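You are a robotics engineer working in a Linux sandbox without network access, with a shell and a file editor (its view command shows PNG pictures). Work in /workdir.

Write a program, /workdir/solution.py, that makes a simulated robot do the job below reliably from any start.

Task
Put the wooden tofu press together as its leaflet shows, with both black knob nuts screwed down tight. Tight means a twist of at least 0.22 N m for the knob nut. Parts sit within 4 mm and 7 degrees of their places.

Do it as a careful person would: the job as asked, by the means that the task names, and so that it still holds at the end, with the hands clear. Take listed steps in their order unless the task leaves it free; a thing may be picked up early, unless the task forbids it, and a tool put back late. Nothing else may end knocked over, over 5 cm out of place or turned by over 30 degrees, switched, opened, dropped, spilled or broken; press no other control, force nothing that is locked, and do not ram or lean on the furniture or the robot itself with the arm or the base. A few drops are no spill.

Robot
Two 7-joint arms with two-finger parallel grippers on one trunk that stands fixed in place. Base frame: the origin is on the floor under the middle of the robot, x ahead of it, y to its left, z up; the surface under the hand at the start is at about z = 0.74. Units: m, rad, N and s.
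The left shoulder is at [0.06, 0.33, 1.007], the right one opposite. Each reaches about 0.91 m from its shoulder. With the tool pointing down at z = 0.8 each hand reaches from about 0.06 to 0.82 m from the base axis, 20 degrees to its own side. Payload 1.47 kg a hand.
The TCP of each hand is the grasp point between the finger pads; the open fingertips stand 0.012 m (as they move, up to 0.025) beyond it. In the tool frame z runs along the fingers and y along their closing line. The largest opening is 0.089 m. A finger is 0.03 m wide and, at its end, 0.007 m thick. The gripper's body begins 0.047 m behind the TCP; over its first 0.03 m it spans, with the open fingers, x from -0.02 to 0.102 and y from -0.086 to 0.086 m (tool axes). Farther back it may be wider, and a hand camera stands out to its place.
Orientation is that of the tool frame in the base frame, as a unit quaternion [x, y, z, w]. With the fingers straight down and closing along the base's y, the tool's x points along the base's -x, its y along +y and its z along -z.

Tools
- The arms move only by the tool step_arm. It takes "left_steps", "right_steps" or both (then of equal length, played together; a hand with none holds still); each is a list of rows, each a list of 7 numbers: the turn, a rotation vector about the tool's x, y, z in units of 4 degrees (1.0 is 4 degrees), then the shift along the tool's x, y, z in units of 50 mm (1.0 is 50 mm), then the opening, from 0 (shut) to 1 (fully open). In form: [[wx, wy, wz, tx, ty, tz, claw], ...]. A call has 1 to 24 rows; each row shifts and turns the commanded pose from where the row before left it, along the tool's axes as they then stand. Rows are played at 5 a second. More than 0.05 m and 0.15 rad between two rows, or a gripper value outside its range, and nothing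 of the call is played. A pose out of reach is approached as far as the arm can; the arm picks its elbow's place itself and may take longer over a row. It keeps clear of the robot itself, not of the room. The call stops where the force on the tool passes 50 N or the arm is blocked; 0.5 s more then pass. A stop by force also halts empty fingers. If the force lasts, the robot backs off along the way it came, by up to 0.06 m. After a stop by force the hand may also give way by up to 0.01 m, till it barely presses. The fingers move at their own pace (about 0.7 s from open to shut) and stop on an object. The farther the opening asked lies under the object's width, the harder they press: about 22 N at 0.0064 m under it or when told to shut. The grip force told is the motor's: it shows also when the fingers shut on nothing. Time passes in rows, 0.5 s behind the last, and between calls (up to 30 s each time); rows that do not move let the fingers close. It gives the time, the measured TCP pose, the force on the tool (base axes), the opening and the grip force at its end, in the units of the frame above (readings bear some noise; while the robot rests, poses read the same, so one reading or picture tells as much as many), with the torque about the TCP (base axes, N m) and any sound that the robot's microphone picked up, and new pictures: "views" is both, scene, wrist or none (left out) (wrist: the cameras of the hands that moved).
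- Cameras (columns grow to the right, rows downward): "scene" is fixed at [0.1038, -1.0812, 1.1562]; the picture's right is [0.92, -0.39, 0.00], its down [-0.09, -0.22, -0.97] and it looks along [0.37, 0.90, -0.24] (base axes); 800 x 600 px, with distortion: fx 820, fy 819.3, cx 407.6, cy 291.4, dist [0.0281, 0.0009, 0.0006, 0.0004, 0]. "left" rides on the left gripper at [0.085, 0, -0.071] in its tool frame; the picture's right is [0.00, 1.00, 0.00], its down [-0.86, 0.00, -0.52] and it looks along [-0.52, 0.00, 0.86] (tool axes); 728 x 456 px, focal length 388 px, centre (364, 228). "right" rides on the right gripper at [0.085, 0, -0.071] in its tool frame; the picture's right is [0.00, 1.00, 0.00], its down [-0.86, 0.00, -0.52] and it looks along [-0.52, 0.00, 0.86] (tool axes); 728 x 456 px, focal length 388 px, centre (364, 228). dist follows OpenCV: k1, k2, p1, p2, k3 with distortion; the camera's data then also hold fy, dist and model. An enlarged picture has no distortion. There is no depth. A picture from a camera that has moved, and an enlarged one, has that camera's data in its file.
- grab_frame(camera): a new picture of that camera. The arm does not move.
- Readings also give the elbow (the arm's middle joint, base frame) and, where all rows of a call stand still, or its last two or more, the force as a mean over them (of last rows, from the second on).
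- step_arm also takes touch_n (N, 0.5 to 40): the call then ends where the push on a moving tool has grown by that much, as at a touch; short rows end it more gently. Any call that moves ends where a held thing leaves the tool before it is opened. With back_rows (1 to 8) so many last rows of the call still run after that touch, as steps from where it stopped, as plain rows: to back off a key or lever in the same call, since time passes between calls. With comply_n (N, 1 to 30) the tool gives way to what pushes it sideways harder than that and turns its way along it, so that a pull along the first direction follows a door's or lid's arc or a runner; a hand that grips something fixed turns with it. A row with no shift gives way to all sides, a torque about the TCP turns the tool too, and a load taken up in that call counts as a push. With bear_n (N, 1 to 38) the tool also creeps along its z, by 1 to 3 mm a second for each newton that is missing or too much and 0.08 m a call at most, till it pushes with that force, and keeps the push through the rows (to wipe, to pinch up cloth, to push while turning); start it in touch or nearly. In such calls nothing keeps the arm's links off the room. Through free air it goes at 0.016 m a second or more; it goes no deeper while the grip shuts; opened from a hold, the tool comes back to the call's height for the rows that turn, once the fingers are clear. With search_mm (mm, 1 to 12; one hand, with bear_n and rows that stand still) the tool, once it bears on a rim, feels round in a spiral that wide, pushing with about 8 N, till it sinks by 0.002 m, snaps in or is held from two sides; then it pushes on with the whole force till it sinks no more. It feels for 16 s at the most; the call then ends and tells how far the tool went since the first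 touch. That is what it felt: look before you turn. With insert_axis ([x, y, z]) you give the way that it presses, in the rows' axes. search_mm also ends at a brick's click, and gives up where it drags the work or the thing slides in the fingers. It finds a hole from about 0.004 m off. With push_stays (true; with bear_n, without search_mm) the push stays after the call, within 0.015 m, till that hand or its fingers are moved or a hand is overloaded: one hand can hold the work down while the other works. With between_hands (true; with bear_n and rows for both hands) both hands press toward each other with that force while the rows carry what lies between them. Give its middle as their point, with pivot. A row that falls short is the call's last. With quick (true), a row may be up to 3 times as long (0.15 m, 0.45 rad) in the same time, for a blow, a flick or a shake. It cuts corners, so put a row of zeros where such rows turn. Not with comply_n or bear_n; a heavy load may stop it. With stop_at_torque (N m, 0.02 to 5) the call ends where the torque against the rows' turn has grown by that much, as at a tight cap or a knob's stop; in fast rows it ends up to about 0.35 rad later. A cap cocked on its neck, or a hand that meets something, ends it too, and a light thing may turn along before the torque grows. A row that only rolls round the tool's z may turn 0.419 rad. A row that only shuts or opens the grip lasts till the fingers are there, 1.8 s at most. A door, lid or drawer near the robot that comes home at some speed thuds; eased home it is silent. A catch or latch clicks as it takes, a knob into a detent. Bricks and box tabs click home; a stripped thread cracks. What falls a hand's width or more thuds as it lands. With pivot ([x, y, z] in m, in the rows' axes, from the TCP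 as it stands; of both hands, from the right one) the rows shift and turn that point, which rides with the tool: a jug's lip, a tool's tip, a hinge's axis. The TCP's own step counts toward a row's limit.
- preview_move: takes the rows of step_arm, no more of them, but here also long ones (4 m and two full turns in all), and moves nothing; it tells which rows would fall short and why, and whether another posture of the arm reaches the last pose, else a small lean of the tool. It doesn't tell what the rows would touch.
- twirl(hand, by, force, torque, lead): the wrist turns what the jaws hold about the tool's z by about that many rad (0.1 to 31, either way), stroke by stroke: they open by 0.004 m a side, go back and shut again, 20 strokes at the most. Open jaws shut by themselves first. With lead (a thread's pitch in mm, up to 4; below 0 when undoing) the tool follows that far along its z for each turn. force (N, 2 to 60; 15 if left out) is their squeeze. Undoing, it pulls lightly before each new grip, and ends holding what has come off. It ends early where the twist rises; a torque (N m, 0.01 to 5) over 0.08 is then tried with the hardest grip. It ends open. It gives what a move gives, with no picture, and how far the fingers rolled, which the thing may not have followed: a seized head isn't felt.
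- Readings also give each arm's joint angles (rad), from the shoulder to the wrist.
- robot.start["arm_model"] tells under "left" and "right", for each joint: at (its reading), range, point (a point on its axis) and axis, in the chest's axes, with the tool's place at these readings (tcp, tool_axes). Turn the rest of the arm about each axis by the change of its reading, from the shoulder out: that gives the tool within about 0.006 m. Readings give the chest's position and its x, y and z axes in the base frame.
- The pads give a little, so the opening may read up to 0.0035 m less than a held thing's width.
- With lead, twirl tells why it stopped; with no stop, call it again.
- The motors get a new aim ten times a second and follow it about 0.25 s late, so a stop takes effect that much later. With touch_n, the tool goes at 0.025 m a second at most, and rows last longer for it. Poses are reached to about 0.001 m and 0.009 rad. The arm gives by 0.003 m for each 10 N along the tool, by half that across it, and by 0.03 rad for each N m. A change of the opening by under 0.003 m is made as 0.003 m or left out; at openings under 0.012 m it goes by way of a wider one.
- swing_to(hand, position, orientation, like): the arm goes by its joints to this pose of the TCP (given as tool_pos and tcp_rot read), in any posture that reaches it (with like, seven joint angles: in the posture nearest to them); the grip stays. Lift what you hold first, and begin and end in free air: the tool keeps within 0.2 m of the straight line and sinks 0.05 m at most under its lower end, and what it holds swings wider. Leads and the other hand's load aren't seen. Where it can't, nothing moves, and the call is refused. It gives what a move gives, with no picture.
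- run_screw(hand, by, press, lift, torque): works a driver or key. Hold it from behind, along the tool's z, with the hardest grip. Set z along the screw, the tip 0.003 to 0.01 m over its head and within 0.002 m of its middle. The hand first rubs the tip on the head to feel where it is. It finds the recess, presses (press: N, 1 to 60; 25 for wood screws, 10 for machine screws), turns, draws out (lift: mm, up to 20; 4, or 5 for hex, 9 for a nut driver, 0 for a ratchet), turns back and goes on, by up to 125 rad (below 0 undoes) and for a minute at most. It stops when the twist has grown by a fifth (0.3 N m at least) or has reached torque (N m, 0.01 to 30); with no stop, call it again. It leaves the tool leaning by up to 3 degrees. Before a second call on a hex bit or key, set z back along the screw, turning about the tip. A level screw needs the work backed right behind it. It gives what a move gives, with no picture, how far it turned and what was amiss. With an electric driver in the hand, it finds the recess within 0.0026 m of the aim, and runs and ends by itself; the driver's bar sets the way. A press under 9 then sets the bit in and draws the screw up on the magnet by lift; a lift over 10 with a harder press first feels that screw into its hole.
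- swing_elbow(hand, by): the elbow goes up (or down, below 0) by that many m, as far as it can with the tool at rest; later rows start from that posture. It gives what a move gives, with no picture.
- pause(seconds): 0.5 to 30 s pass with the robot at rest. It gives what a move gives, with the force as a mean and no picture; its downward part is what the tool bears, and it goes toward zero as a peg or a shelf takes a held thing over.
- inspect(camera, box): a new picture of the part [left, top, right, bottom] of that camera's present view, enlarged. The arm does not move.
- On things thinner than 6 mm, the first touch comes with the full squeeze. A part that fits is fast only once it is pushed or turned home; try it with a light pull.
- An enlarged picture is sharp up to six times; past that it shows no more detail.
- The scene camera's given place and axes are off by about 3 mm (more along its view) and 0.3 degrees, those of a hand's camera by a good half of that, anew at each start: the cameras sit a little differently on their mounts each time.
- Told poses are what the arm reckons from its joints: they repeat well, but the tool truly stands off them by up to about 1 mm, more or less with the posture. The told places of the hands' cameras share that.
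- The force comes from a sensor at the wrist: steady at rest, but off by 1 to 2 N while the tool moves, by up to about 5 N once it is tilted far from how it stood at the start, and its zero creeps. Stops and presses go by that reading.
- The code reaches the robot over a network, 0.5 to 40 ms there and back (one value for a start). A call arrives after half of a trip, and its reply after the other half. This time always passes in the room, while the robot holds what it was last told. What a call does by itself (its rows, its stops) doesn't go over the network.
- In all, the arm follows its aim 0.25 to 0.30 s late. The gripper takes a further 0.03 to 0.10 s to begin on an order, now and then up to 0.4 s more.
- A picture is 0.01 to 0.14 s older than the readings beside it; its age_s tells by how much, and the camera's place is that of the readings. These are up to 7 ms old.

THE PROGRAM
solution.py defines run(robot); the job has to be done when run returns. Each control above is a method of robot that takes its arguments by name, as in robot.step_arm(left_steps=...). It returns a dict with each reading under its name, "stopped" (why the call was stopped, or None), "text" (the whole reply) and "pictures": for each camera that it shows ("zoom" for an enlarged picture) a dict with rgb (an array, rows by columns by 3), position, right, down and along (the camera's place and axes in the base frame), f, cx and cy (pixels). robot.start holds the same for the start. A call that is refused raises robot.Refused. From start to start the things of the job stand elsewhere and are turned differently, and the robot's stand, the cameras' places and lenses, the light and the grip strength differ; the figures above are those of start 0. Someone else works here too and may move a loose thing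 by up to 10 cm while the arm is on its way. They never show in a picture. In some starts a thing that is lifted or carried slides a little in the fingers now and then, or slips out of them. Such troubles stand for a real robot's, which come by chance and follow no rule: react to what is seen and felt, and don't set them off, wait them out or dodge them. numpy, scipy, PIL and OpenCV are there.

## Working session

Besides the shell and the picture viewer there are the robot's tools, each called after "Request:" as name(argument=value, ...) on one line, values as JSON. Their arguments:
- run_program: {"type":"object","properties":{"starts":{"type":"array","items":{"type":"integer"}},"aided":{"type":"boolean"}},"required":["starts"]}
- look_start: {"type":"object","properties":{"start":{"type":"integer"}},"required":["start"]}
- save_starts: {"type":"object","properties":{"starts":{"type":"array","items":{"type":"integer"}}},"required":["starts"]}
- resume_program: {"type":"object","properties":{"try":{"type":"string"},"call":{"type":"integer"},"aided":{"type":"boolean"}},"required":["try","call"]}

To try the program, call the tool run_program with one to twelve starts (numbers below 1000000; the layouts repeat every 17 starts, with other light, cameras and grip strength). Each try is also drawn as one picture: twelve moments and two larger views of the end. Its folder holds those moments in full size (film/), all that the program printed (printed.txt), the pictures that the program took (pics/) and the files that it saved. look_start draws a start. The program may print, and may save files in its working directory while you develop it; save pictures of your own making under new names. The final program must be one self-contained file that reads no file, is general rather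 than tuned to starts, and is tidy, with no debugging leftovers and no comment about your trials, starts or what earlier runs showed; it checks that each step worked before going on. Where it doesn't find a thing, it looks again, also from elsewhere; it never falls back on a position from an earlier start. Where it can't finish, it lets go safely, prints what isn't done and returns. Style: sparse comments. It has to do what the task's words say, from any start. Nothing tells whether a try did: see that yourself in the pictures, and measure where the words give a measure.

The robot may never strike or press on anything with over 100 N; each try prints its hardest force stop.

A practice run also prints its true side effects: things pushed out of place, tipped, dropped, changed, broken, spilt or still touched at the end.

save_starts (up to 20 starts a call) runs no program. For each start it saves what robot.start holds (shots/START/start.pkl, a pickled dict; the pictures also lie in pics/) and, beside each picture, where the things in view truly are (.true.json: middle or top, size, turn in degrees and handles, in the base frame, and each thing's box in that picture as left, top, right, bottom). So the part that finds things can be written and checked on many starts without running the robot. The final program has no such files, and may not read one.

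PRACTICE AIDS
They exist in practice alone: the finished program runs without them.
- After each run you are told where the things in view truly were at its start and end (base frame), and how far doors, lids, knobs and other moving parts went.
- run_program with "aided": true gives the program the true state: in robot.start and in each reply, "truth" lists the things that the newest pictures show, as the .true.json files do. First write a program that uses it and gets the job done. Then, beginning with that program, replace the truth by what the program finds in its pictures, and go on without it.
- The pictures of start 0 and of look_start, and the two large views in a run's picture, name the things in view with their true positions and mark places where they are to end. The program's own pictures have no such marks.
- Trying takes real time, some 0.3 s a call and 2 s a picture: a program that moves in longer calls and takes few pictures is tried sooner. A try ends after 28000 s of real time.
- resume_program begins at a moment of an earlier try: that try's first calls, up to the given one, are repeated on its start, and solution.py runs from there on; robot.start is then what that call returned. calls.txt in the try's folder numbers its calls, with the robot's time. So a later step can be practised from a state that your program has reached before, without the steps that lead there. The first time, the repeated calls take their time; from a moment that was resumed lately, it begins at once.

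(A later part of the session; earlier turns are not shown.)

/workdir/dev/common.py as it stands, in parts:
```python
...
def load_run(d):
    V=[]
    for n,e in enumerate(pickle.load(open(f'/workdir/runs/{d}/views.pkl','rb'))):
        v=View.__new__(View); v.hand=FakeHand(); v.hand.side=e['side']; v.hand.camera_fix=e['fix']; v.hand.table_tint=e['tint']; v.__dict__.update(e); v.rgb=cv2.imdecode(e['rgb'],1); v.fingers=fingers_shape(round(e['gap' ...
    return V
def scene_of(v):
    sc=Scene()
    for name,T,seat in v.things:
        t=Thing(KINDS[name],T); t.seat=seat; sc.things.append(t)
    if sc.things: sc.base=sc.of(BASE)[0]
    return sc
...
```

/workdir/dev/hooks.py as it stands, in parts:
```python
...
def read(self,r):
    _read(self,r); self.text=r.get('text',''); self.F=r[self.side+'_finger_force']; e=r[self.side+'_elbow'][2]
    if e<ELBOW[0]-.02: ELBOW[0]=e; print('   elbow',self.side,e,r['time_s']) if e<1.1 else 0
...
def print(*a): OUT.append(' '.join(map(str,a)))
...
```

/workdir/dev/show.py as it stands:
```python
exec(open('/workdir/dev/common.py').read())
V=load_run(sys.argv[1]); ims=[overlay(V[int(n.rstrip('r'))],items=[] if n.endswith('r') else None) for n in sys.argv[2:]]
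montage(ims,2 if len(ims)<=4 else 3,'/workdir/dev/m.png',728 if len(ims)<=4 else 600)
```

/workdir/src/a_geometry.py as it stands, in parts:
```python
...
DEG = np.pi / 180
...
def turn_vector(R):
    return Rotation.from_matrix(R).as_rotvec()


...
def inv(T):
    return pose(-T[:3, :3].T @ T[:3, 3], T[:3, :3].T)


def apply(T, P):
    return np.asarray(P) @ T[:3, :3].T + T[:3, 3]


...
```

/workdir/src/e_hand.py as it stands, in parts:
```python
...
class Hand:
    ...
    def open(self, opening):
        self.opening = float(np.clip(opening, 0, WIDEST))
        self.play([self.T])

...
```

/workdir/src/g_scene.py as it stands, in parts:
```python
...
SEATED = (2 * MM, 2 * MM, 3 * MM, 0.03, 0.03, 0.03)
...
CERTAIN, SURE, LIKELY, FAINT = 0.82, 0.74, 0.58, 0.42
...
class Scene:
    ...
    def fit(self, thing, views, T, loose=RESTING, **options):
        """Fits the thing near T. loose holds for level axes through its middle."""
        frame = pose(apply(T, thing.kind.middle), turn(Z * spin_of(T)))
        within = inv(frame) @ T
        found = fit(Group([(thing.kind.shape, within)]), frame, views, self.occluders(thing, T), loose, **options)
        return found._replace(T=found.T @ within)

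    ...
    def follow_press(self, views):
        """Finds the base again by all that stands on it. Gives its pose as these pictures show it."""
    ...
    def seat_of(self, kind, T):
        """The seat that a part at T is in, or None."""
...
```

View /workdir/dev/m.png

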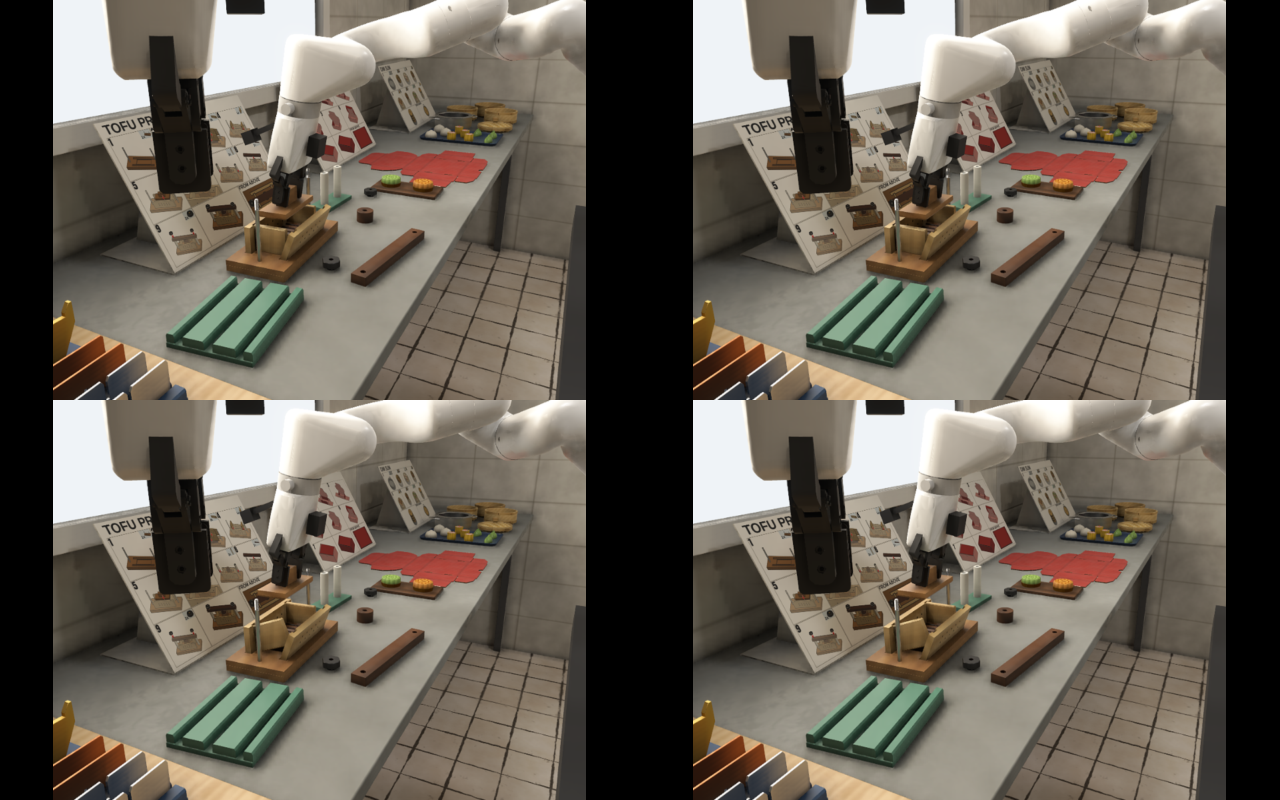

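```bash
cd /workdir; grep -l 'not where' runs/*/log.txt | tr '\n' ' '; ls runs/*/views.pkl | cut -d/ -f2 | tr '\n' ' '; cat > dev/x.py <<'E'
exec(open('/workdir/dev/common.py').read())
import re,collections
R=collections.defaultdict(list)
for run in sys.argv[1:]:
    V=load_run(run); ns=[int(x) for x in re.findall(r'IN v(\d+)',open(f'/workdir/runs/{run}/log.txt').read())]
    for n in ns:
        v=V[n]; sc=scene_of(v)
        try: base=sc.follow_press([v])
        except Trouble: print(run,n,'base'); continue
        ch=base@inv(sc.base.T)
        for t in sc.things:
            if t.seat is None: continue
            f=sc.fit(t,[v],ch@t.T,SEATED,scan=3); T=inv(ch)@f.T; off=inv(t.T)@T
            ok=f.score>LIKELY and sc.seat_of(t.kind,T)==t.seat
            R[t.kind.name].append((f.seen,f.score,ok))
            if not ok and f.seen>25: print(run,n,t.kind.name,f.seen,round(f.score,2),((apply(off,t.kind.middle)-t.kind.middle)*1e3).round(1),(turn_vector(off[:3,:3])/DEG).round(1))
for k,r in R.items():
    r=np.array(r); r=r[r[:,0]>25]; print(k,len(r),np.percentile(r[:,1],[0,5,25,50]).round(2))
E
python3 dev/x.py 025_start1 025_start8 025_start2 025_start0 032_start3 032_start4 033_start4 2>&1 | tail -50
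```

```text
runs/018_start0/log.txt runs/025_start0/log.txt runs/029_start7/log.txt runs/033_start4/log.txt 007_start7 008_start10 008_start11 008_start14 008_start4 009_start0 011_start0 012_start0 013_start0 014_start0 016_start0 017_start0 018_start0 023_start0 025_start0 025_start1 025_start2 025_start3 025_start5 025_start8 026_start3 028_start5 028_start7 029_start5 029_start7 030_start6 030_start9 031_start12 032_start3 032_start4 033_start4 034_start4 035_start4 036_start4 025_start8 45 side board 324 0.49 [ 0.8  0.5 -0.4] [-0.3  1.   0.3]
025_start8 53 side board 205 0.33 [-0.1  0.2 -0.4] [-1.9 -0.3  0.2]
025_start8 70 cross bar 58 0.85 [-0.3 -1.2 -2.3] [-0.1 -0.5  0.4]
025_start8 70 side board 270 0.9 [-0.6 -1.4 -1. ] [-0.4  0.2 -0.2]
025_start8 70 side board 236 0.63 [ 0.4  1.  -6.2] [1.1 1.  0.1]
025_start8 70 end board 58 0.88 [-1.8  0.4  1. ] [0.3 0.  0. ]
025_start8 70 end board 56 0.98 [-0.3 -0.3  0.8] [-0.  -0.1 -0.3]
025_start8 70 sleeve 66 0.99 [ 1.7 -0.2 -0.9] [-0.4  0.1  0. ]
025_start8 70 pressing block 48 0.8 [1.5 0.6 1.6] [ 0.1 -0.6  0. ]
025_start8 70 knob nut 205 0.82 [ 0.1  1.  -0.5] [ 0.2  0.5 -0.1]
025_start8 70 lid 96 0.82 [ 0.5 -0.9 -0.1] [ 0.  -0.8  0.2]
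032_start4 34 side board 183 0.49 [-1.5 -2.3 -4.2] [-0.9  0.8 -1.2]
033_start4 25 side board 238 0.99 [ 1.6 -0.3  4.5] [-0.7 -0.   0.1]
033_start4 29 cross bar 160 0.93 [ 0.3  0.7 -9.2] [ 0.  -3.6 -0.1]
033_start4 31 cross bar 234 0.42 [-0.   0.5 -2. ] [-0.8 -0.6  0.3]
033_start4 31 side board 74 0.3 [-0.7 -2.5  2.8] [0.9 0.5 0.8]
drain board 30 [0.92 0.92 0.94 0.95]
side board 101 [0.3  0.61 0.89 0.93]
end board 64 [0.65 0.81 0.9  0.93]
lid 29 [0.76 0.78 0.82 0.88]
pressing block 19 [0.67 0.7  0.79 0.83]
sleeve 15 [0.75 0.76 0.85 0.92]
cross bar 13 [0.42 0.64 0.85 0.9 ]
knob nut 8 [0.79 0.79 0.8  0.83]
```

```bash
cd /workdir; python3 dev/show.py 025_start8 41 45 53 57 61 70; grep -B3 -A3 'not where' runs/025_start0/log.txt runs/029_start7/log.txt | cut -c1-150 | sed 's/  */ /g'
```

```text
runs/025_start0/log.txt-@218
runs/025_start0/log.txt-PLAN lid [ 470.83 -180.3 765. ] 0 right cost 1.4 tilt 5 lean 0 tip [ 0. 0. 16.]
runs/025_start0/log.txt- refined v32 lid -0.16 [-0.86 -0.27 3.2 ]
runs/025_start0/log.txt:Trouble: the lid is not where it was seen
runs/025_start0/log.txt- refresh cross bar 0.9
runs/025_start0/log.txt- refresh lid -0.1
runs/025_start0/log.txt- refresh sleeve 0.9
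--
runs/029_start7/log.txt- IN v46 0.83 n122 [-5.1 -2.5 1.9] [-0. -1. -0.1] b 0.64 0.64 451
runs/029_start7/log.txt- IN v48 0.45 n89 [1.2 0.6 2.8] [ 0.5 -0.4 -0.2]
runs/029_start7/log.txt-Trouble: the sleeve does not sit in its place b 0.44 0.44 524 b 0.23 0.26 426
runs/029_start7/log.txt:Trouble: the base is not where it was seen b 0.23 0.22 1417
runs/029_start7/log.txt-Trace [ 7.28e-06 1.25e-05 9.98e-01]].
runs/029_start7/log.txt- ~~~~~~~~~~~^^^^^^^^^^^^^^^^^^^^^^^^^^^^^
runs/029_start7/log.txt- File "solution.py", line 37, in turn_vector
```

View /workdir/dev/m.png

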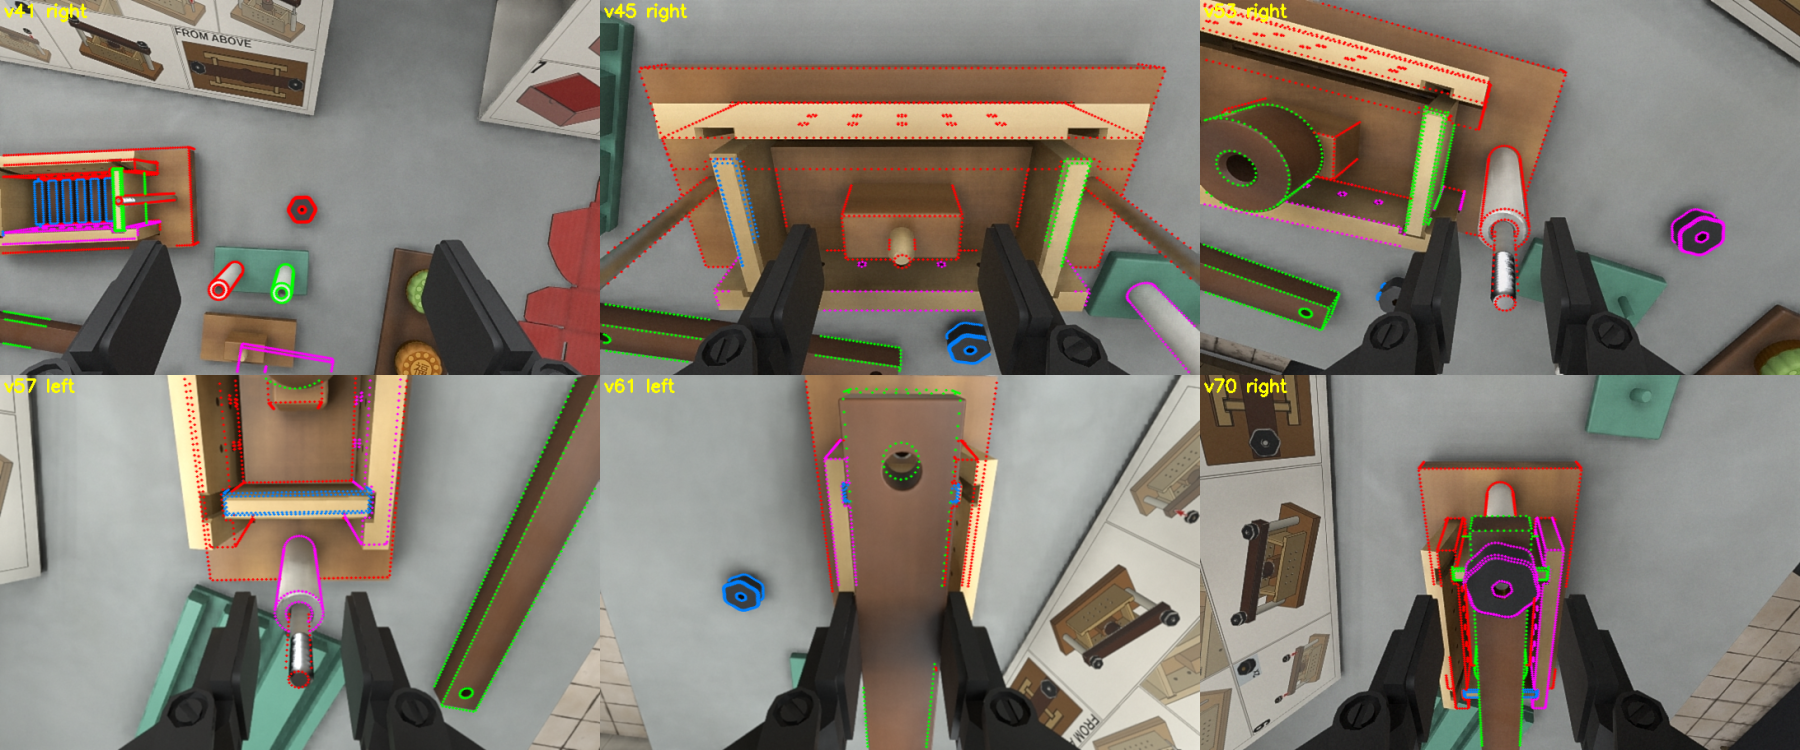

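```bash
cd /workdir; ls; wc -l src/*.py; cat dev/build.sh dev/res.sh; cat /tmp/sub.py
```

```text
__pycache__
dev
old
pics
runs
shots
solution.py
src
start0
  218 src/a_geometry.py
  256 src/b_parts.py
  132 src/c_fit.py
  234 src/d_find.py
  164 src/e_hand.py
  199 src/f_plan.py
  268 src/g_scene.py
   55 src/g_wrench.py
  491 src/h_job.py
 2017 total
#!/bin/bash
cd /workdir; if [ "$1" = final ]; then cat src/*.py | grep -v 'self.note(' > solution.py; else cat src/*.py dev/hooks.py "$@" > solution.py; fi; python3 -m py_compile solution.py && wc -l solution.py
#!/bin/bash
cd /workdir; r=$1; n=$2; shift 2; echo "RESUME=('$r',$n)" > /tmp/res.py; dev/build.sh /tmp/res.py "$@"
def sub(f,a,b,n=1):
    s=open(f).read(); assert s.count(a)>=1,(f,a); assert n!=1 or s.count(a)==1,(f,a,s.count(a)); open(f,'w').write(s.replace(a,b))
J='src/h_job.py'; H='src/e_hand.py'; P='src/f_plan.py'; S='src/g_scene.py'; B='src/b_parts.py'; W='src/g_wrench.py'; D='src/d_find.py'; F='src/c_fit.py'; A='src/a_geometry.py'; K='dev/hooks.py'
```

```bash
cd /workdir; cat src/a_geometry.py src/b_parts.py src/c_fit.py
```

```text
"""Puts the wooden tofu press together as its leaflet shows and tightens both knob nuts."""
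import copy
import itertools
from collections import namedtuple
from contextlib import suppress
from functools import lru_cache

import cv2
import numpy as np
from scipy import fft, ndimage
from scipy.optimize import least_squares
from scipy.spatial import ConvexHull
from scipy.spatial.transform import Rotation

MM = 1e-3
DEG = np.pi / 180
TABLE = 0.74
X, Y, Z = np.eye(3)
norm = np.linalg.norm


class Trouble(Exception):
    pass


class Lost(Trouble):
    """A part has fallen or is not where it was seen."""


# ---------------------------------------------------------------- poses

def turn(vector):
    return cv2.Rodrigues(np.asarray(vector, float))[0]


def turn_vector(R):
    return Rotation.from_matrix(R).as_rotvec()


def pose(p=(0, 0, 0), R=np.eye(3)):
    T = np.eye(4)
    T[:3, :3], T[:3, 3] = R, p
    return T


def flat_pose(x, y, yaw, z=TABLE):
    return pose((x, y, z), turn(Z * yaw))


def inv(T):
    return pose(-T[:3, :3].T @ T[:3, 3], T[:3, :3].T)


def apply(T, P):
    return np.asarray(P) @ T[:3, :3].T + T[:3, 3]


def spread(poses, P):
    return P @ poses[:, :3, :3].swapaxes(1, 2) + poses[:, None, :3, 3]


def shifted(T, by):
    return pose(T[:3, 3] + by, T[:3, :3])


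def nudge(six):
    return pose(six[:3], turn(six[3:]))


def yaw_of(T):
    return np.arctan2(T[1, 0], T[0, 0])


def spin_of(R):
    """The turn about z that comes nearest to R."""
    return np.arctan2(R[1, 0] - R[0, 1], R[0, 0] + R[1, 1])


def wrap(angle):
    return (angle + np.pi) % (2 * np.pi) - np.pi


def unit(v):
    return v / (norm(v, axis=-1, keepdims=True) + 1e-12)


def dot(a, b):
    return (a * b).sum(-1)


def bell(offsets):
    return np.exp(-0.5 * np.square(offsets).sum(-1))


def first(pair):
    return pair[0]


def between(A, B, step=0.035, turn_step=0.1):
    """Even steps from pose A, which is left out, to pose B."""
    shift, spin = B[:3, 3] - A[:3, 3], turn_vector(B[:3, :3] @ A[:3, :3].T)
    n = int(max(norm(shift) / step, norm(spin) / turn_step)) + 1
    return [pose(A[:3, 3] + s * shift, turn(s * spin) @ A[:3, :3]) for s in np.arange(1, n + 1) / n]


def swung(T, point, vector):
    """T turned about an axis through the point."""
    R = turn(vector)
    return pose(point - R @ point, R) @ T


def apart(A, B):
    """Distance and angle between two poses."""
    return norm(A[:3, 3] - B[:3, 3]), norm(turn_vector(A[:3, :3].T @ B[:3, :3]))


# ---------------------------------------------------------------- shapes

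def rect(hx, hy, z, x=0, y=0):
    return np.array([(x - hx, y - hy, z), (x + hx, y - hy, z), (x + hx, y + hy, z), (x - hx, y + hy, z)], float)


def circle(r, z, x=0, y=0, n=24, lobes=0.0):
    a = np.arange(n) * 2 * np.pi / n
    r = r * (1 + lobes * np.sin(6 * a))
    return np.stack([x + r * np.cos(a), y + r * np.sin(a), np.full(n, float(z))], 1)


class Shape:
    """Convex solids and the edges that a picture shows of them. Built in mm, kept in m."""

    def __init__(self, pitch=2.0, grain=4.0):
        self.pitch, self.grain = pitch, grain * MM
        self.solids, self.corners, self.tubes = [], [], []
        self.points, self.tangents, self.skin = np.zeros((0, 3)), np.zeros((0, 3)), np.zeros((0, 3))

    def solid(self, *corners):
        corners = np.vstack(corners) * MM
        hull = ConvexHull(corners)
        self.solids.append(np.unique(hull.equations.round(7), axis=0))
        self.corners.append(corners)
        skin = []
        for a, b, c in corners[hull.simplices]:
            n = int(max(norm(b - a), norm(c - a), norm(c - b)) / (0.75 * self.grain)) + 1
            i, j = np.nonzero(np.add.outer(np.arange(n + 1), np.arange(n + 1)) <= n)
            skin.append(a + np.outer(i / n, b - a) + np.outer(j / n, c - a))
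        skin = np.vstack([corners, *skin])
        self.skin = np.vstack([self.skin, skin[np.unique((skin / self.grain).round(), axis=0, return_index=True)[1]]])

    def box(self, hx, hy, z0, z1, x=0, y=0):
        self.solid(rect(hx, hy, z0, x, y), rect(hx, hy, z1, x, y))

    def tube(self, r, z0, z1, x=0, y=0):
        self.solid(circle(r, z0, x, y), circle(r, z1, x, y))
        self.tubes.append(np.array([r, z0, z1, x, y]) * MM)

    def line(self, a, b):
        a, b = np.array(a, float), np.array(b, float)
        n = max(1, round(norm(b - a) / self.pitch))
        self.points = np.vstack([self.points, (a + np.outer((np.arange(n) + 0.5) / n, b - a)) * MM])
        self.tangents = np.vstack([self.tangents, np.tile(unit(b - a), (n, 1))])

    def loop(self, corners):
        for a, b in zip(corners, np.roll(corners, -1, 0)):
            self.line(a, b)

    def ring(self, *args, **kwargs):
        points = circle(*args, **kwargs)
        self.points = np.vstack([self.points, points * MM])
        self.tangents = np.vstack([self.tangents, unit(np.roll(points, -1, 0) - np.roll(points, 1, 0))])

    def posts(self, hx, hy, z0, z1):
        for a, b in zip(rect(hx, hy, z0), rect(hx, hy, z1)):
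            self.line(a, b)

    def edges(self, eye):
        """Edge points and their directions, with the outlines of round parts as seen from eye."""
        points, tangents = [self.points], [self.tangents]
        for r, z0, z1, x, y in self.tubes:
            away = np.hypot(eye[0] - x, eye[1] - y)
            if away > 1.5 * r:
                z = np.arange(z0 + MM, z1 - MM, self.pitch * MM)
                for side in (-1, 1):
                    a = np.arctan2(eye[1] - y, eye[0] - x) + side * np.arccos(r / away)
                    points.append(np.outer(z, Z) + (x + r * np.cos(a), y + r * np.sin(a), 0))
                    tangents.append(np.tile(Z, (len(z), 1)))
        return np.vstack(points), np.vstack(tangents)

    def holds(self, points, grown):
        return any(((points @ faces[:, :3].T + faces[:, 3]).max(1) < grown).any() for faces in self.solids)

    def hides(self, eye, points, grown):
        """Which of the points the solids, grown by so much, hide from eye."""
        hidden = np.zeros(len(points), bool)
        rays = points - eye
        for faces in self.solids:
            outside = faces[:, :3] @ eye + faces[:, 3] - grown
            rate = rays @ faces[:, :3].T
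            rate[np.abs(rate) < 1e-9] = 1e-9
            at = -outside / rate
            hidden |= np.where(rate < 0, at, 0).max(1) < np.minimum(np.where(rate > 0, at, 1).min(1), 1)
        return hidden


class Group:
    """Shapes that stand fixed to each other, each with its pose."""

    def __init__(self, members):
        self.members = members

    def edges(self, eye):
        found = [(T, *shape.edges(apply(inv(T), eye))) for shape, T in self.members]
        return np.vstack([apply(T, p) for T, p, _ in found]), np.vstack([t @ T[:3, :3].T for T, _, t in found])

    def hides(self, eye, points, grown):
        return np.any([shape.hides(apply(inv(T), eye), apply(inv(T), points), grown) for shape, T in self.members], 0)


# The parts: origin in the middle of the underside, x along the part, z up.
BASE_TOP, SLOT_FLOOR, POCKET_FLOOR, ROD_TOP = 23, 13, 19, 143
SLOT_Y, GROOVE_X, ROD_X = 36, 65, 105
BAR_TOP, RACK_TOP, THREAD_PITCH = 122, 22, 1.25
LEAFLET_LEAN = 31 * DEG


def base_shape():
    s = Shape(3)
    s.box(125, 60, 0, SLOT_FLOOR)
    s.box(56, 26, 0, POCKET_FLOOR)
    s.loop(rect(125, 60, BASE_TOP))
    s.loop(rect(57, 27, BASE_TOP))
    s.posts(125, 60, 2, BASE_TOP)
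    for k in (-1, 1):
        s.box(19.75, 60, 0, BASE_TOP, x=k * 105.25)
        s.box(125, 8, 0, BASE_TOP, y=k * 52)
        s.box(34, 28, 0, BASE_TOP, x=k * 91)
        s.box(57, 0.5, 0, BASE_TOP, y=k * 27.5)
        s.loop(rect(85.5, 8, BASE_TOP, y=k * (SLOT_Y + 0.1)))
        s.tube(4, BASE_TOP, ROD_TOP - 2, x=k * ROD_X)
        s.ring(3, ROD_TOP, x=k * ROD_X, n=16)
        s.solid(circle(4, ROD_TOP - 2, x=k * ROD_X), circle(3, ROD_TOP, x=k * ROD_X))
    return s


def drain_shape():
    s = Shape(2.5)
    s.box(55.5, 25.5, 0, 13)
    s.loop(rect(55.5, 25.5, 1))
    s.posts(55.5, 25.5, 2, 17)
    for i in range(-3, 4):
        s.box(5, 25.5, 13, 18, x=i * 16.7)
        s.loop(rect(4.6, 25.5, 18, x=i * 16.7))
    return s


def side_shape():
    """The grooves are in the face toward +y."""
    s = Shape(2.5)
    s.box(85, 4, 0, 62, y=-2)
    s.box(58.5, 6, 0, 62)
    s.line((-85, -6, 62), (85, -6, 62))
    s.line((-58, 6, 62), (58, 6, 62))
    s.loop(rect(85, 6, 1.5))
    s.posts(85, 6, 2, 62)
    for k in (-1, 1):
        s.box(6.75, 6, 0, 62, x=k * 78.25)
        s.line((k * 85, -6, 62), (k * 85, 6, 62))
        s.line((k * 72, 6, 62), (k * 85, 6, 62))
        s.line((k * 59, 2, 62), (k * 71, 2, 62))
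        for x, top in ((59.5, 58), (70.5, 72)):
            s.line((k * x, 6, 2), (k * x, 6, 59))
            s.line((k * top, 2, 62), (k * top, 6, 62))
        for x, z in itertools.product(range(-40, 41, 20), (29.3, 43.4)):
            s.loop(circle(2.1, 0, n=6)[:, [0, 2, 1]] + (x, k * 6, z))
    return s


def end_shape():
    s = Shape()
    s.solid(rect(32.3, 3.8, 0), rect(33.5, 5, 1.5), rect(33.5, 5, 50.5), rect(32.3, 3.8, 52))
    for z, shoulder in ((0, 1.5), (52, 50.5)):
        s.loop(rect(32.3, 3.8, z))
        s.loop(rect(33.5, 5, shoulder))
    s.posts(33.5, 5, 2, 50)
    return s


def lid_shape():
    s = Shape()
    s.box(58.5, 28.5, 0, 10)
    s.box(23.7, 10.7, 10, 39.6)
    s.tube(5, 40, 50)
    s.solid(circle(5, 50), circle(3, 54))
    s.loop(rect(58.5, 28.5, 10))
    s.loop(rect(58.5, 28.5, 1.2))
    s.loop(rect(23.7, 10.7, 39.6))
    s.posts(23.7, 10.7, 11, 39)
    s.posts(58.5, 28.5, 2, 10)
    s.ring(3, 54, n=12)
    return s


def block_shape():
    s = Shape(1.5)
    s.tube(19, 0, 26)
    for z, lip in ((0.6, 0), (25.4, 26)):
        s.ring(19, z, n=60)
        s.ring(7.1, lip)
        s.ring(5.6, abs(lip - 1.5))
    return s


def sleeve_shape():
    s = Shape()
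    s.tube(10, 0, 81)
    for z, lip in ((0.6, 0), (80.4, 81)):
        s.ring(10, z, n=40)
        s.ring(5.4, lip)
    return s


def bar_shape():
    s = Shape(3)
    s.box(122, 15, 0, 18)
    s.posts(121.8, 14.8, 1, 17)
    for z in (0.2, 17.8):
        s.loop(rect(121.8, 14.8, z))
    for z, k in itertools.product((0, 18), (-1, 1)):
        s.ring(5, z, x=k * ROD_X, n=20)
    return s


def nut_shape():
    """A knob with six lobes on a boss. It is held best across x or y, just beside its lobes."""
    s = Shape(1.5)
    s.solid(circle(15.4, 6.3), circle(15.4, 17), circle(14.5, 18))
    for angle in (15, 75, 135):
        s.solid(np.vstack([rect(16.7, 2, 6.3), rect(16.7, 2, 17)]) @ turn(Z * angle * DEG).T)
    s.tube(11, 0, 6.3)
    for r, z, n in ((15.3, 18, 72), (16.25, 17, 72), (16.25, 6.3, 72), (4.2, 18, 24), (4.2, 0, 24)):
        s.ring(r, z, n=n, lobes=0.047)
    return s


def leaflet_shape():
    """The sheet's lower outline and its brown picture. Origin in the middle of the lower edge; it leans toward +y."""
    s = Shape(3)
    lean = turn(X * (np.pi / 2 - LEAFLET_LEAN)).T
    s.loop(rect(70.5, 33, 0, x=127.5, y=46) @ lean)
    for k in (-1, 1):
        s.line(k * 213 * X, k * 110 * X)
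        s.line(k * 213 * X, (k * 213, 100, 0) @ lean)
    return s


def leaflet_bulk():
    s = Shape()
    for y in range(0, 170, 10):
        s.corners.append(rect(215, 5, (y + 10) / np.tan(LEAFLET_LEAN), y=y + 5) * MM)
    return s


def rack_shape():
    s = Shape(3)
    s.box(90, 68, 0, 8)
    for y, half in ((-62, 6), (-24, 16), (24, 16), (62, 6)):
        s.box(90, half, 0, RACK_TOP, y=y)
        s.loop(rect(90, half, RACK_TOP, y=y))
    return s


def slot_shape():
    """What the drying rack hides of a board that stands in it."""
    s = Shape(grain=50)
    s.box(95, 30, 0, 15)
    return s


def stand_shape():
    s = Shape()
    s.box(60, 28, 0, 10)
    s.loop(rect(60, 28, 10))
    for k in (-1, 1):
        s.tube(4, 10, 30, x=k * 32)
    return s


def finger_tip(gap):
    return np.interp(gap, (0, 0.018, 0.036, 0.053, 0.07, 0.089), (0.0248, 0.025, 0.0242, 0.022, 0.0183, 0.012))


@lru_cache(None)
def fingers_shape(gap):
    s = Shape(grain=50)
    half, tip = gap / 2 / MM, finger_tip(gap) / MM
    for k in (-1, 1):
        s.box(15, 3.5, tip - 40, tip, y=k * (half + 3.5))
        s.box(15, 7, tip - 70, tip - 9, y=k * (half + 7))
    return s


@lru_cache(None)
def hand_shape(width, gap):
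    """All that a hand takes up while its fingers go between gap and width."""
    s = Shape(grain=3)
    inner, outer, tip = width / 2 / MM + 3, gap / 2 / MM, finger_tip(width) / MM
    for k, (thick, z0, z1) in itertools.product((-1, 1), ((7, tip - 9, tip), (13, -12, tip - 9), (17, -30, -12))):
        s.box(15, (outer + thick - inner) / 2, z0, z1, y=k * (outer + thick + inner) / 2)
    s.grain = 6 * MM
    knuckle = 60 + 0.6 * outer
    for k in (-1, 1):
        s.solid(rect(9, 7, -28, y=k * (outer + 10)), rect(9, 15, -55, y=k * (knuckle - 15)),
                rect(9, 15, -85, y=k * (knuckle - 15)))
    s.solid(rect(24, 50, -47), rect(24, 50, -70), rect(38, 50, -100))
    s.box(12, 17, -113, -76, x=-45)
    s.box(18, 19, -98, -61, x=91)
    s.box(25, 10, -120, -90, x=55)
    s.grain = 20 * MM
    s.solid(circle(52, -100, n=12), circle(62, -300, n=12))
    return s


def about(axis, degrees, middle=0.0):
    """A turn of a part about the point so many mm above its origin."""
    return swung(np.eye(4), middle * MM * Z, axis * degrees * DEG)


class Kind:
    """What is known of a part.

    floor: how high above the table it is laid out; body: half sizes and middle height of the box that the fingers
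    take; pinches: the axes that they may close along; twins: poses that look and fit the same; seats: its places on
    the base; mouth: how far above its seat it first meets the press; rim: a touch farther than this from its middle
    means that it has landed on the rim there; tipped: turns in which it is let go between two grips, either to stand
    on end or to fall upright.
    """

    def __init__(self, name, shape, colour, count=1, floor=0, body=(0, 0, 0, 0), pinches=(Y,), folds=2, flips=False,
                 seats=(), mouth=0, rim=(np.inf, np.inf), tipped=()):
        self.name, self.shape, self.colour, self.count, self.floor = name, shape, colour, count, floor * MM
        self.half, self.middle, self.pinches = np.array(body[:3]) * MM, body[3] * MM * Z, pinches
        self.folds, self.round, self.mouth, self.rim = folds, folds > 6, mouth * MM, np.r_[rim, np.inf] * MM
        self.twins = [about(Z, 360 * k / folds) @ about(X, flip, body[3])
                      for k in range(folds) for flip in ((0, 180) if flips else (0,))]
        self.seats = [flat_pose(x * MM, y * MM, yaw * DEG, z * MM) for x, y, z, yaw in seats]
        self.tipped = [about(axis, angle) for axis, angle in tipped]
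        self.lookalikes = [about(axis, 180, body[3]) for axis in (0 * X, X, Y, Z)[:1 if flips else 4 // min(folds, 2)]]


WOOD, DARK_WOOD, PALE_WOOD = (0.42, -0.01, -0.1), (0.33, -0.05, -0.42), (0.33, 0.04, 0.12)
WHITE, BLACK, GREEN = (0.02, 0, 0.25), (-0.03, -0.01, -0.5), (-0.17, 0.18, -0.3)
BASE = Kind('base', base_shape(), WOOD)
DRAIN = Kind('drain board', drain_shape(), DARK_WOOD, body=(55.5, 25.5, 9, 9), pinches=(Y, Z),
             seats=[(0, 0, POCKET_FLOOR, 0)], mouth=4, rim=(28, 14), tipped=[(Y, 90), (X, 55)])
SIDE = Kind('side board', side_shape(), PALE_WOOD, 2, floor=8, body=(85, 6, 31, 31), pinches=(Y, Z), folds=1,
            seats=[(0, -SLOT_Y, SLOT_FLOOR, 0), (0, SLOT_Y, SLOT_FLOOR, 180)], mouth=10, rim=(35, np.inf),
            tipped=[(Y, 90), (Y, -90)])
END = Kind('end board', end_shape(), PALE_WOOD, 2, floor=8, body=(33.5, 5, 26, 26), pinches=(Y, X, Z), flips=True,
           seats=[(k * GROOVE_X, 0, BASE_TOP, 90) for k in (-1, 1)], mouth=52, rim=(12, np.inf), tipped=[(Y, 90)])
LID = Kind('lid', lid_shape(), WOOD, body=(24, 11, 15, 25), pinches=(Y, X), seats=[(0, 0, 37, 0)], mouth=38,
           rim=(30, 15), tipped=[(X, 25), (X, 40)])
BLOCK = Kind('pressing block', block_shape(), DARK_WOOD, body=(19, 19, 13, 13), folds=24, flips=True,
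             seats=[(0, 0, 77, 0)], mouth=14)
SLEEVE = Kind('sleeve', sleeve_shape(), WHITE, 2, floor=10, body=(10, 10, 40.5, 40.5), folds=24, flips=True,
              seats=[(k * ROD_X, 0, BASE_TOP, 0) for k in (-1, 1)], mouth=120)
BAR = Kind('cross bar', bar_shape(), DARK_WOOD, body=(122, 15, 9, 9), pinches=(Y, Z), flips=True,
           seats=[(0, 0, 104, 0)], mouth=39, tipped=[(X, 40), (X, 50)])
NUT = Kind('knob nut', nut_shape(), BLACK, 2, body=(16.4, 16.4, 6, 12), pinches=(Y, X), folds=6,
           seats=[(k * ROD_X, 0, 130, 0) for k in (-1, 1)], mouth=13, tipped=[(Y, 90), (Y, 25)])
LEAFLET = Kind('leaflet', leaflet_shape(), None, folds=1)
HOLDERS = Kind('drying rack', rack_shape(), GREEN), Kind('peg stand', stand_shape(), GREEN)
LEAFLET_BULK, SLOT = leaflet_bulk(), slot_shape()
STEPS = (DRAIN, SIDE, END, LID, BLOCK, SLEEVE, BAR, NUT)

# ---------------------------------------------------------------- fitting shapes to pictures

MOUNT = pose((0.085, 0, -0.071), np.array([(0, 1, 0), (-0.85617, 0, -0.51669), (-0.51669, 0, 0.85617)]).T)
WIDTH, HEIGHT = 728, 456
Fit = namedtuple('Fit', 'T score seen')


class View:
    """A picture from a hand's camera."""

    def __init__(self, picture, hand):
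        self.hand, self.rgb = hand, picture['rgb']
        self.f, self.centre = picture['f'], np.array([picture['cx'] - 0.5, picture['cy'] - 0.5])
        U, _, Vt = np.linalg.svd(np.stack([picture['right'], picture['down'], picture['along']], 1))
        self.tool = pose(picture['position'], U @ Vt) @ inv(MOUNT)
        self.fingers = fingers_shape(round(hand.gap, 3))
        self.blurs = {}

    @property
    def camera(self):
        return self.tool @ self.hand.camera_fix @ MOUNT

    def from_tool(self):
        """The same picture with the tool's frame for the world."""
        view = copy.copy(self)
        view.tool = np.eye(4)
        return view

    def project(self, points):
        local = apply(inv(self.camera), points)
        depth = np.maximum(local[..., 2], 0.01)
        return self.centre + self.f * local[..., :2] / depth[..., None], depth

    def table_points(self):
        """Where each pixel's ray meets the table."""
        pixels = np.moveaxis(np.indices(self.rgb.shape[:2])[::-1], 0, -1)
        rays = np.dstack([(pixels - self.centre) / self.f, np.ones(self.rgb.shape[:2])]) @ self.camera[:3, :3].T
        return self.camera[:3, 3] + rays * (self.camera[2, 3] - TABLE) / np.maximum(-rays[..., 2:], 0.01)

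    def blurred(self, sigma):
        sigma = 2 ** (round(2 * np.log2(max(sigma, 1))) / 2)
        if sigma not in self.blurs:
            self.blurs[sigma] = cv2.GaussianBlur(np.log(self.rgb.astype(np.float32) + 25), (0, 0), sigma)
        return self.blurs[sigma], sigma

    def shows(self, points, others=()):
        pixels, _ = self.project(points)
        shown = np.all((pixels > 3) & (pixels < np.array(self.rgb.shape[1::-1]) - 4), 1)
        for shape, T, grown in [(self.fingers, self.tool, 1.5 * MM)] + [(s, T, -0.3 * MM) for s, T in others]:
            local = inv(T)
            shown[shown] = ~shape.hides(apply(local, self.camera[:3, 3]), apply(local, points[shown]), grown)
        return shown


def weight(found):
    """Ranks fits that show more or less of a shape."""
    return (found.score - 0.5) * found.seen


def sample(image, pixels):
    pixels = np.asarray(pixels, np.float32)
    return cv2.remap(image, pixels[..., 0], pixels[..., 1], cv2.INTER_LINEAR, borderMode=cv2.BORDER_REPLICATE)


def visible_edges(view, shape, T, others):
    points, tangents = shape.edges(apply(inv(T), view.camera[:3, 3]))
    shown = view.shows(apply(T, points), [(shape, T), *others])
    return points[shown], tangents[shown]


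def edge_matches(view, T, points, tangents, reach, sharp):
    """Colour steps within reach of each edge point: offsets, strengths and how a nudge of T changes them."""
    pixels, depth = view.project(apply(T, points))
    along = (view.project(apply(T, points + 1e-4 * tangents))[0] - pixels) / 1e-4
    scale = view.f / depth
    keep = norm(along, axis=1) > 0.25 * scale
    if not keep.any():
        return None
    points, pixels, along, scale = points[keep], pixels[keep], unit(along[keep]), scale[keep]
    normal = along[:, ::-1] * (1, -1)
    span, n = np.maximum(reach * scale, 3), 32 if sharp else 16
    image, sigma = view.blurred(1 if sharp else np.median(span) / 7)
    steps = np.arange(-n, n + 1) / n
    line = pixels[:, None] + normal[:, None] * (span[:, None] * steps)[..., None]
    colour = sum(sample(image, line + (along * k * 0.5 * MM * scale[:, None])[:, None]) for k in (-1, 0, 1)) / 3
    slope = norm(colour[:, 2:] - colour[:, :-2], axis=2) * (0.5 * n * max(sigma, 1.3) / span)[:, None]
    before, here, after = slope[:, :-2], slope[:, 1:-1], slope[:, 2:]
    peak = (here > before) & (here >= after)
    part = np.where(peak, 0.5 * (before - after) / np.minimum(before - 2 * here + after, -1e-9), 0)
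    offsets = (steps[2:-2] + part / n) * (span / scale)[:, None]
    strengths = peak * here ** 2 / (here ** 2 + 0.04 ** 2)
    best = np.argsort(-strengths, axis=1)[:, :6]
    moves = [view.project(apply(T @ nudge(1e-5 * e), points))[0] - pixels for e in np.eye(6)]
    rates = np.stack([(move * normal).sum(1) / scale for move in moves], 1) / 1e-5
    return np.take_along_axis(offsets, best, 1), np.take_along_axis(strengths, best, 1), rates, 1 / scale


def fit(shape, T, views, others, loose, reaches=(5, 2.5, 1.2), scan=0, guess=None):
    """The pose near T that lays the shape's edges on those in the pictures.

    loose: spread of T in its own axes. reaches: how far each round looks for edges, in mm. scan: a further round
    tries shifts of up to so many mm, which tells the shape's edges from others that run beside them.
    """
    start, loose, T = T, np.array(loose), T if guess is None else guess
    rounds = [(reach, False) for reach in reaches] + [(scan, True), (0.7, False), (0.35, False)] * (scan > 0)
    for reach, wide in rounds:
        reach *= MM
        found = [edge_matches(v, T, *visible_edges(v, shape, T, others), reach, wide) for v in views]
        found = [f for f in found if f is not None]
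        if not found:
            return Fit(start, 0.0, 0)
        offsets, strengths, rates, pixel = map(np.concatenate, zip(*found))
        rates = rates * loose
        so_far = np.r_[(inv(start) @ T)[:3, 3], turn_vector(start[:3, :3].T @ T[:3, :3])] / loose
        tries, sigmas = np.zeros((1, 6)), reach * np.array([0.6, 0.5, 0.4, 0.3, 0.25, 0.2, 0.2])
        if wide:
            ways = np.vstack([np.linalg.svd(rates.T @ rates)[2], np.eye(6)])
            ways /= np.abs(ways @ rates.T).max(1, keepdims=True) + 1e-9
            tries = np.vstack([tries, *(ways * by for by in np.arange(0.25 * MM - reach, reach, 0.5 * MM))])
            tries, sigmas = tries[norm(tries + so_far, axis=1) < norm(so_far) + 5], np.array([0.4, 0.3, 0.2, 0.2]) * MM
        for sigma in sigmas:
            sigma = np.maximum(sigma, 0.6 * pixel)
            w = strengths * np.exp(-0.5 * np.square((offsets - (tries @ rates.T)[..., None]) / sigma[:, None]))
            total = w.sum(2)
            target = (w * offsets).sum(2) / (total + 1e-9)
            trust = total / (total + 0.3) / (2 * sigma) ** 2
            weight = rates.T @ (rates * trust[..., None]) + np.eye(6)
            tries = np.linalg.solve(weight, ((trust * target) @ rates - so_far)[..., None])[..., 0]
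        best = tries[np.argmax(np.log(w.max(2) + 0.3).sum(1) / 4 - np.square(tries + so_far).sum(1) / 2)]
        T = T @ nudge(best * loose)
    near = np.abs(offsets - (rates @ best)[:, None]) < np.maximum(reach / 2, 0.8 * pixel)[:, None]
    return Fit(T, float((strengths * near).max(1).mean()), len(offsets))
```

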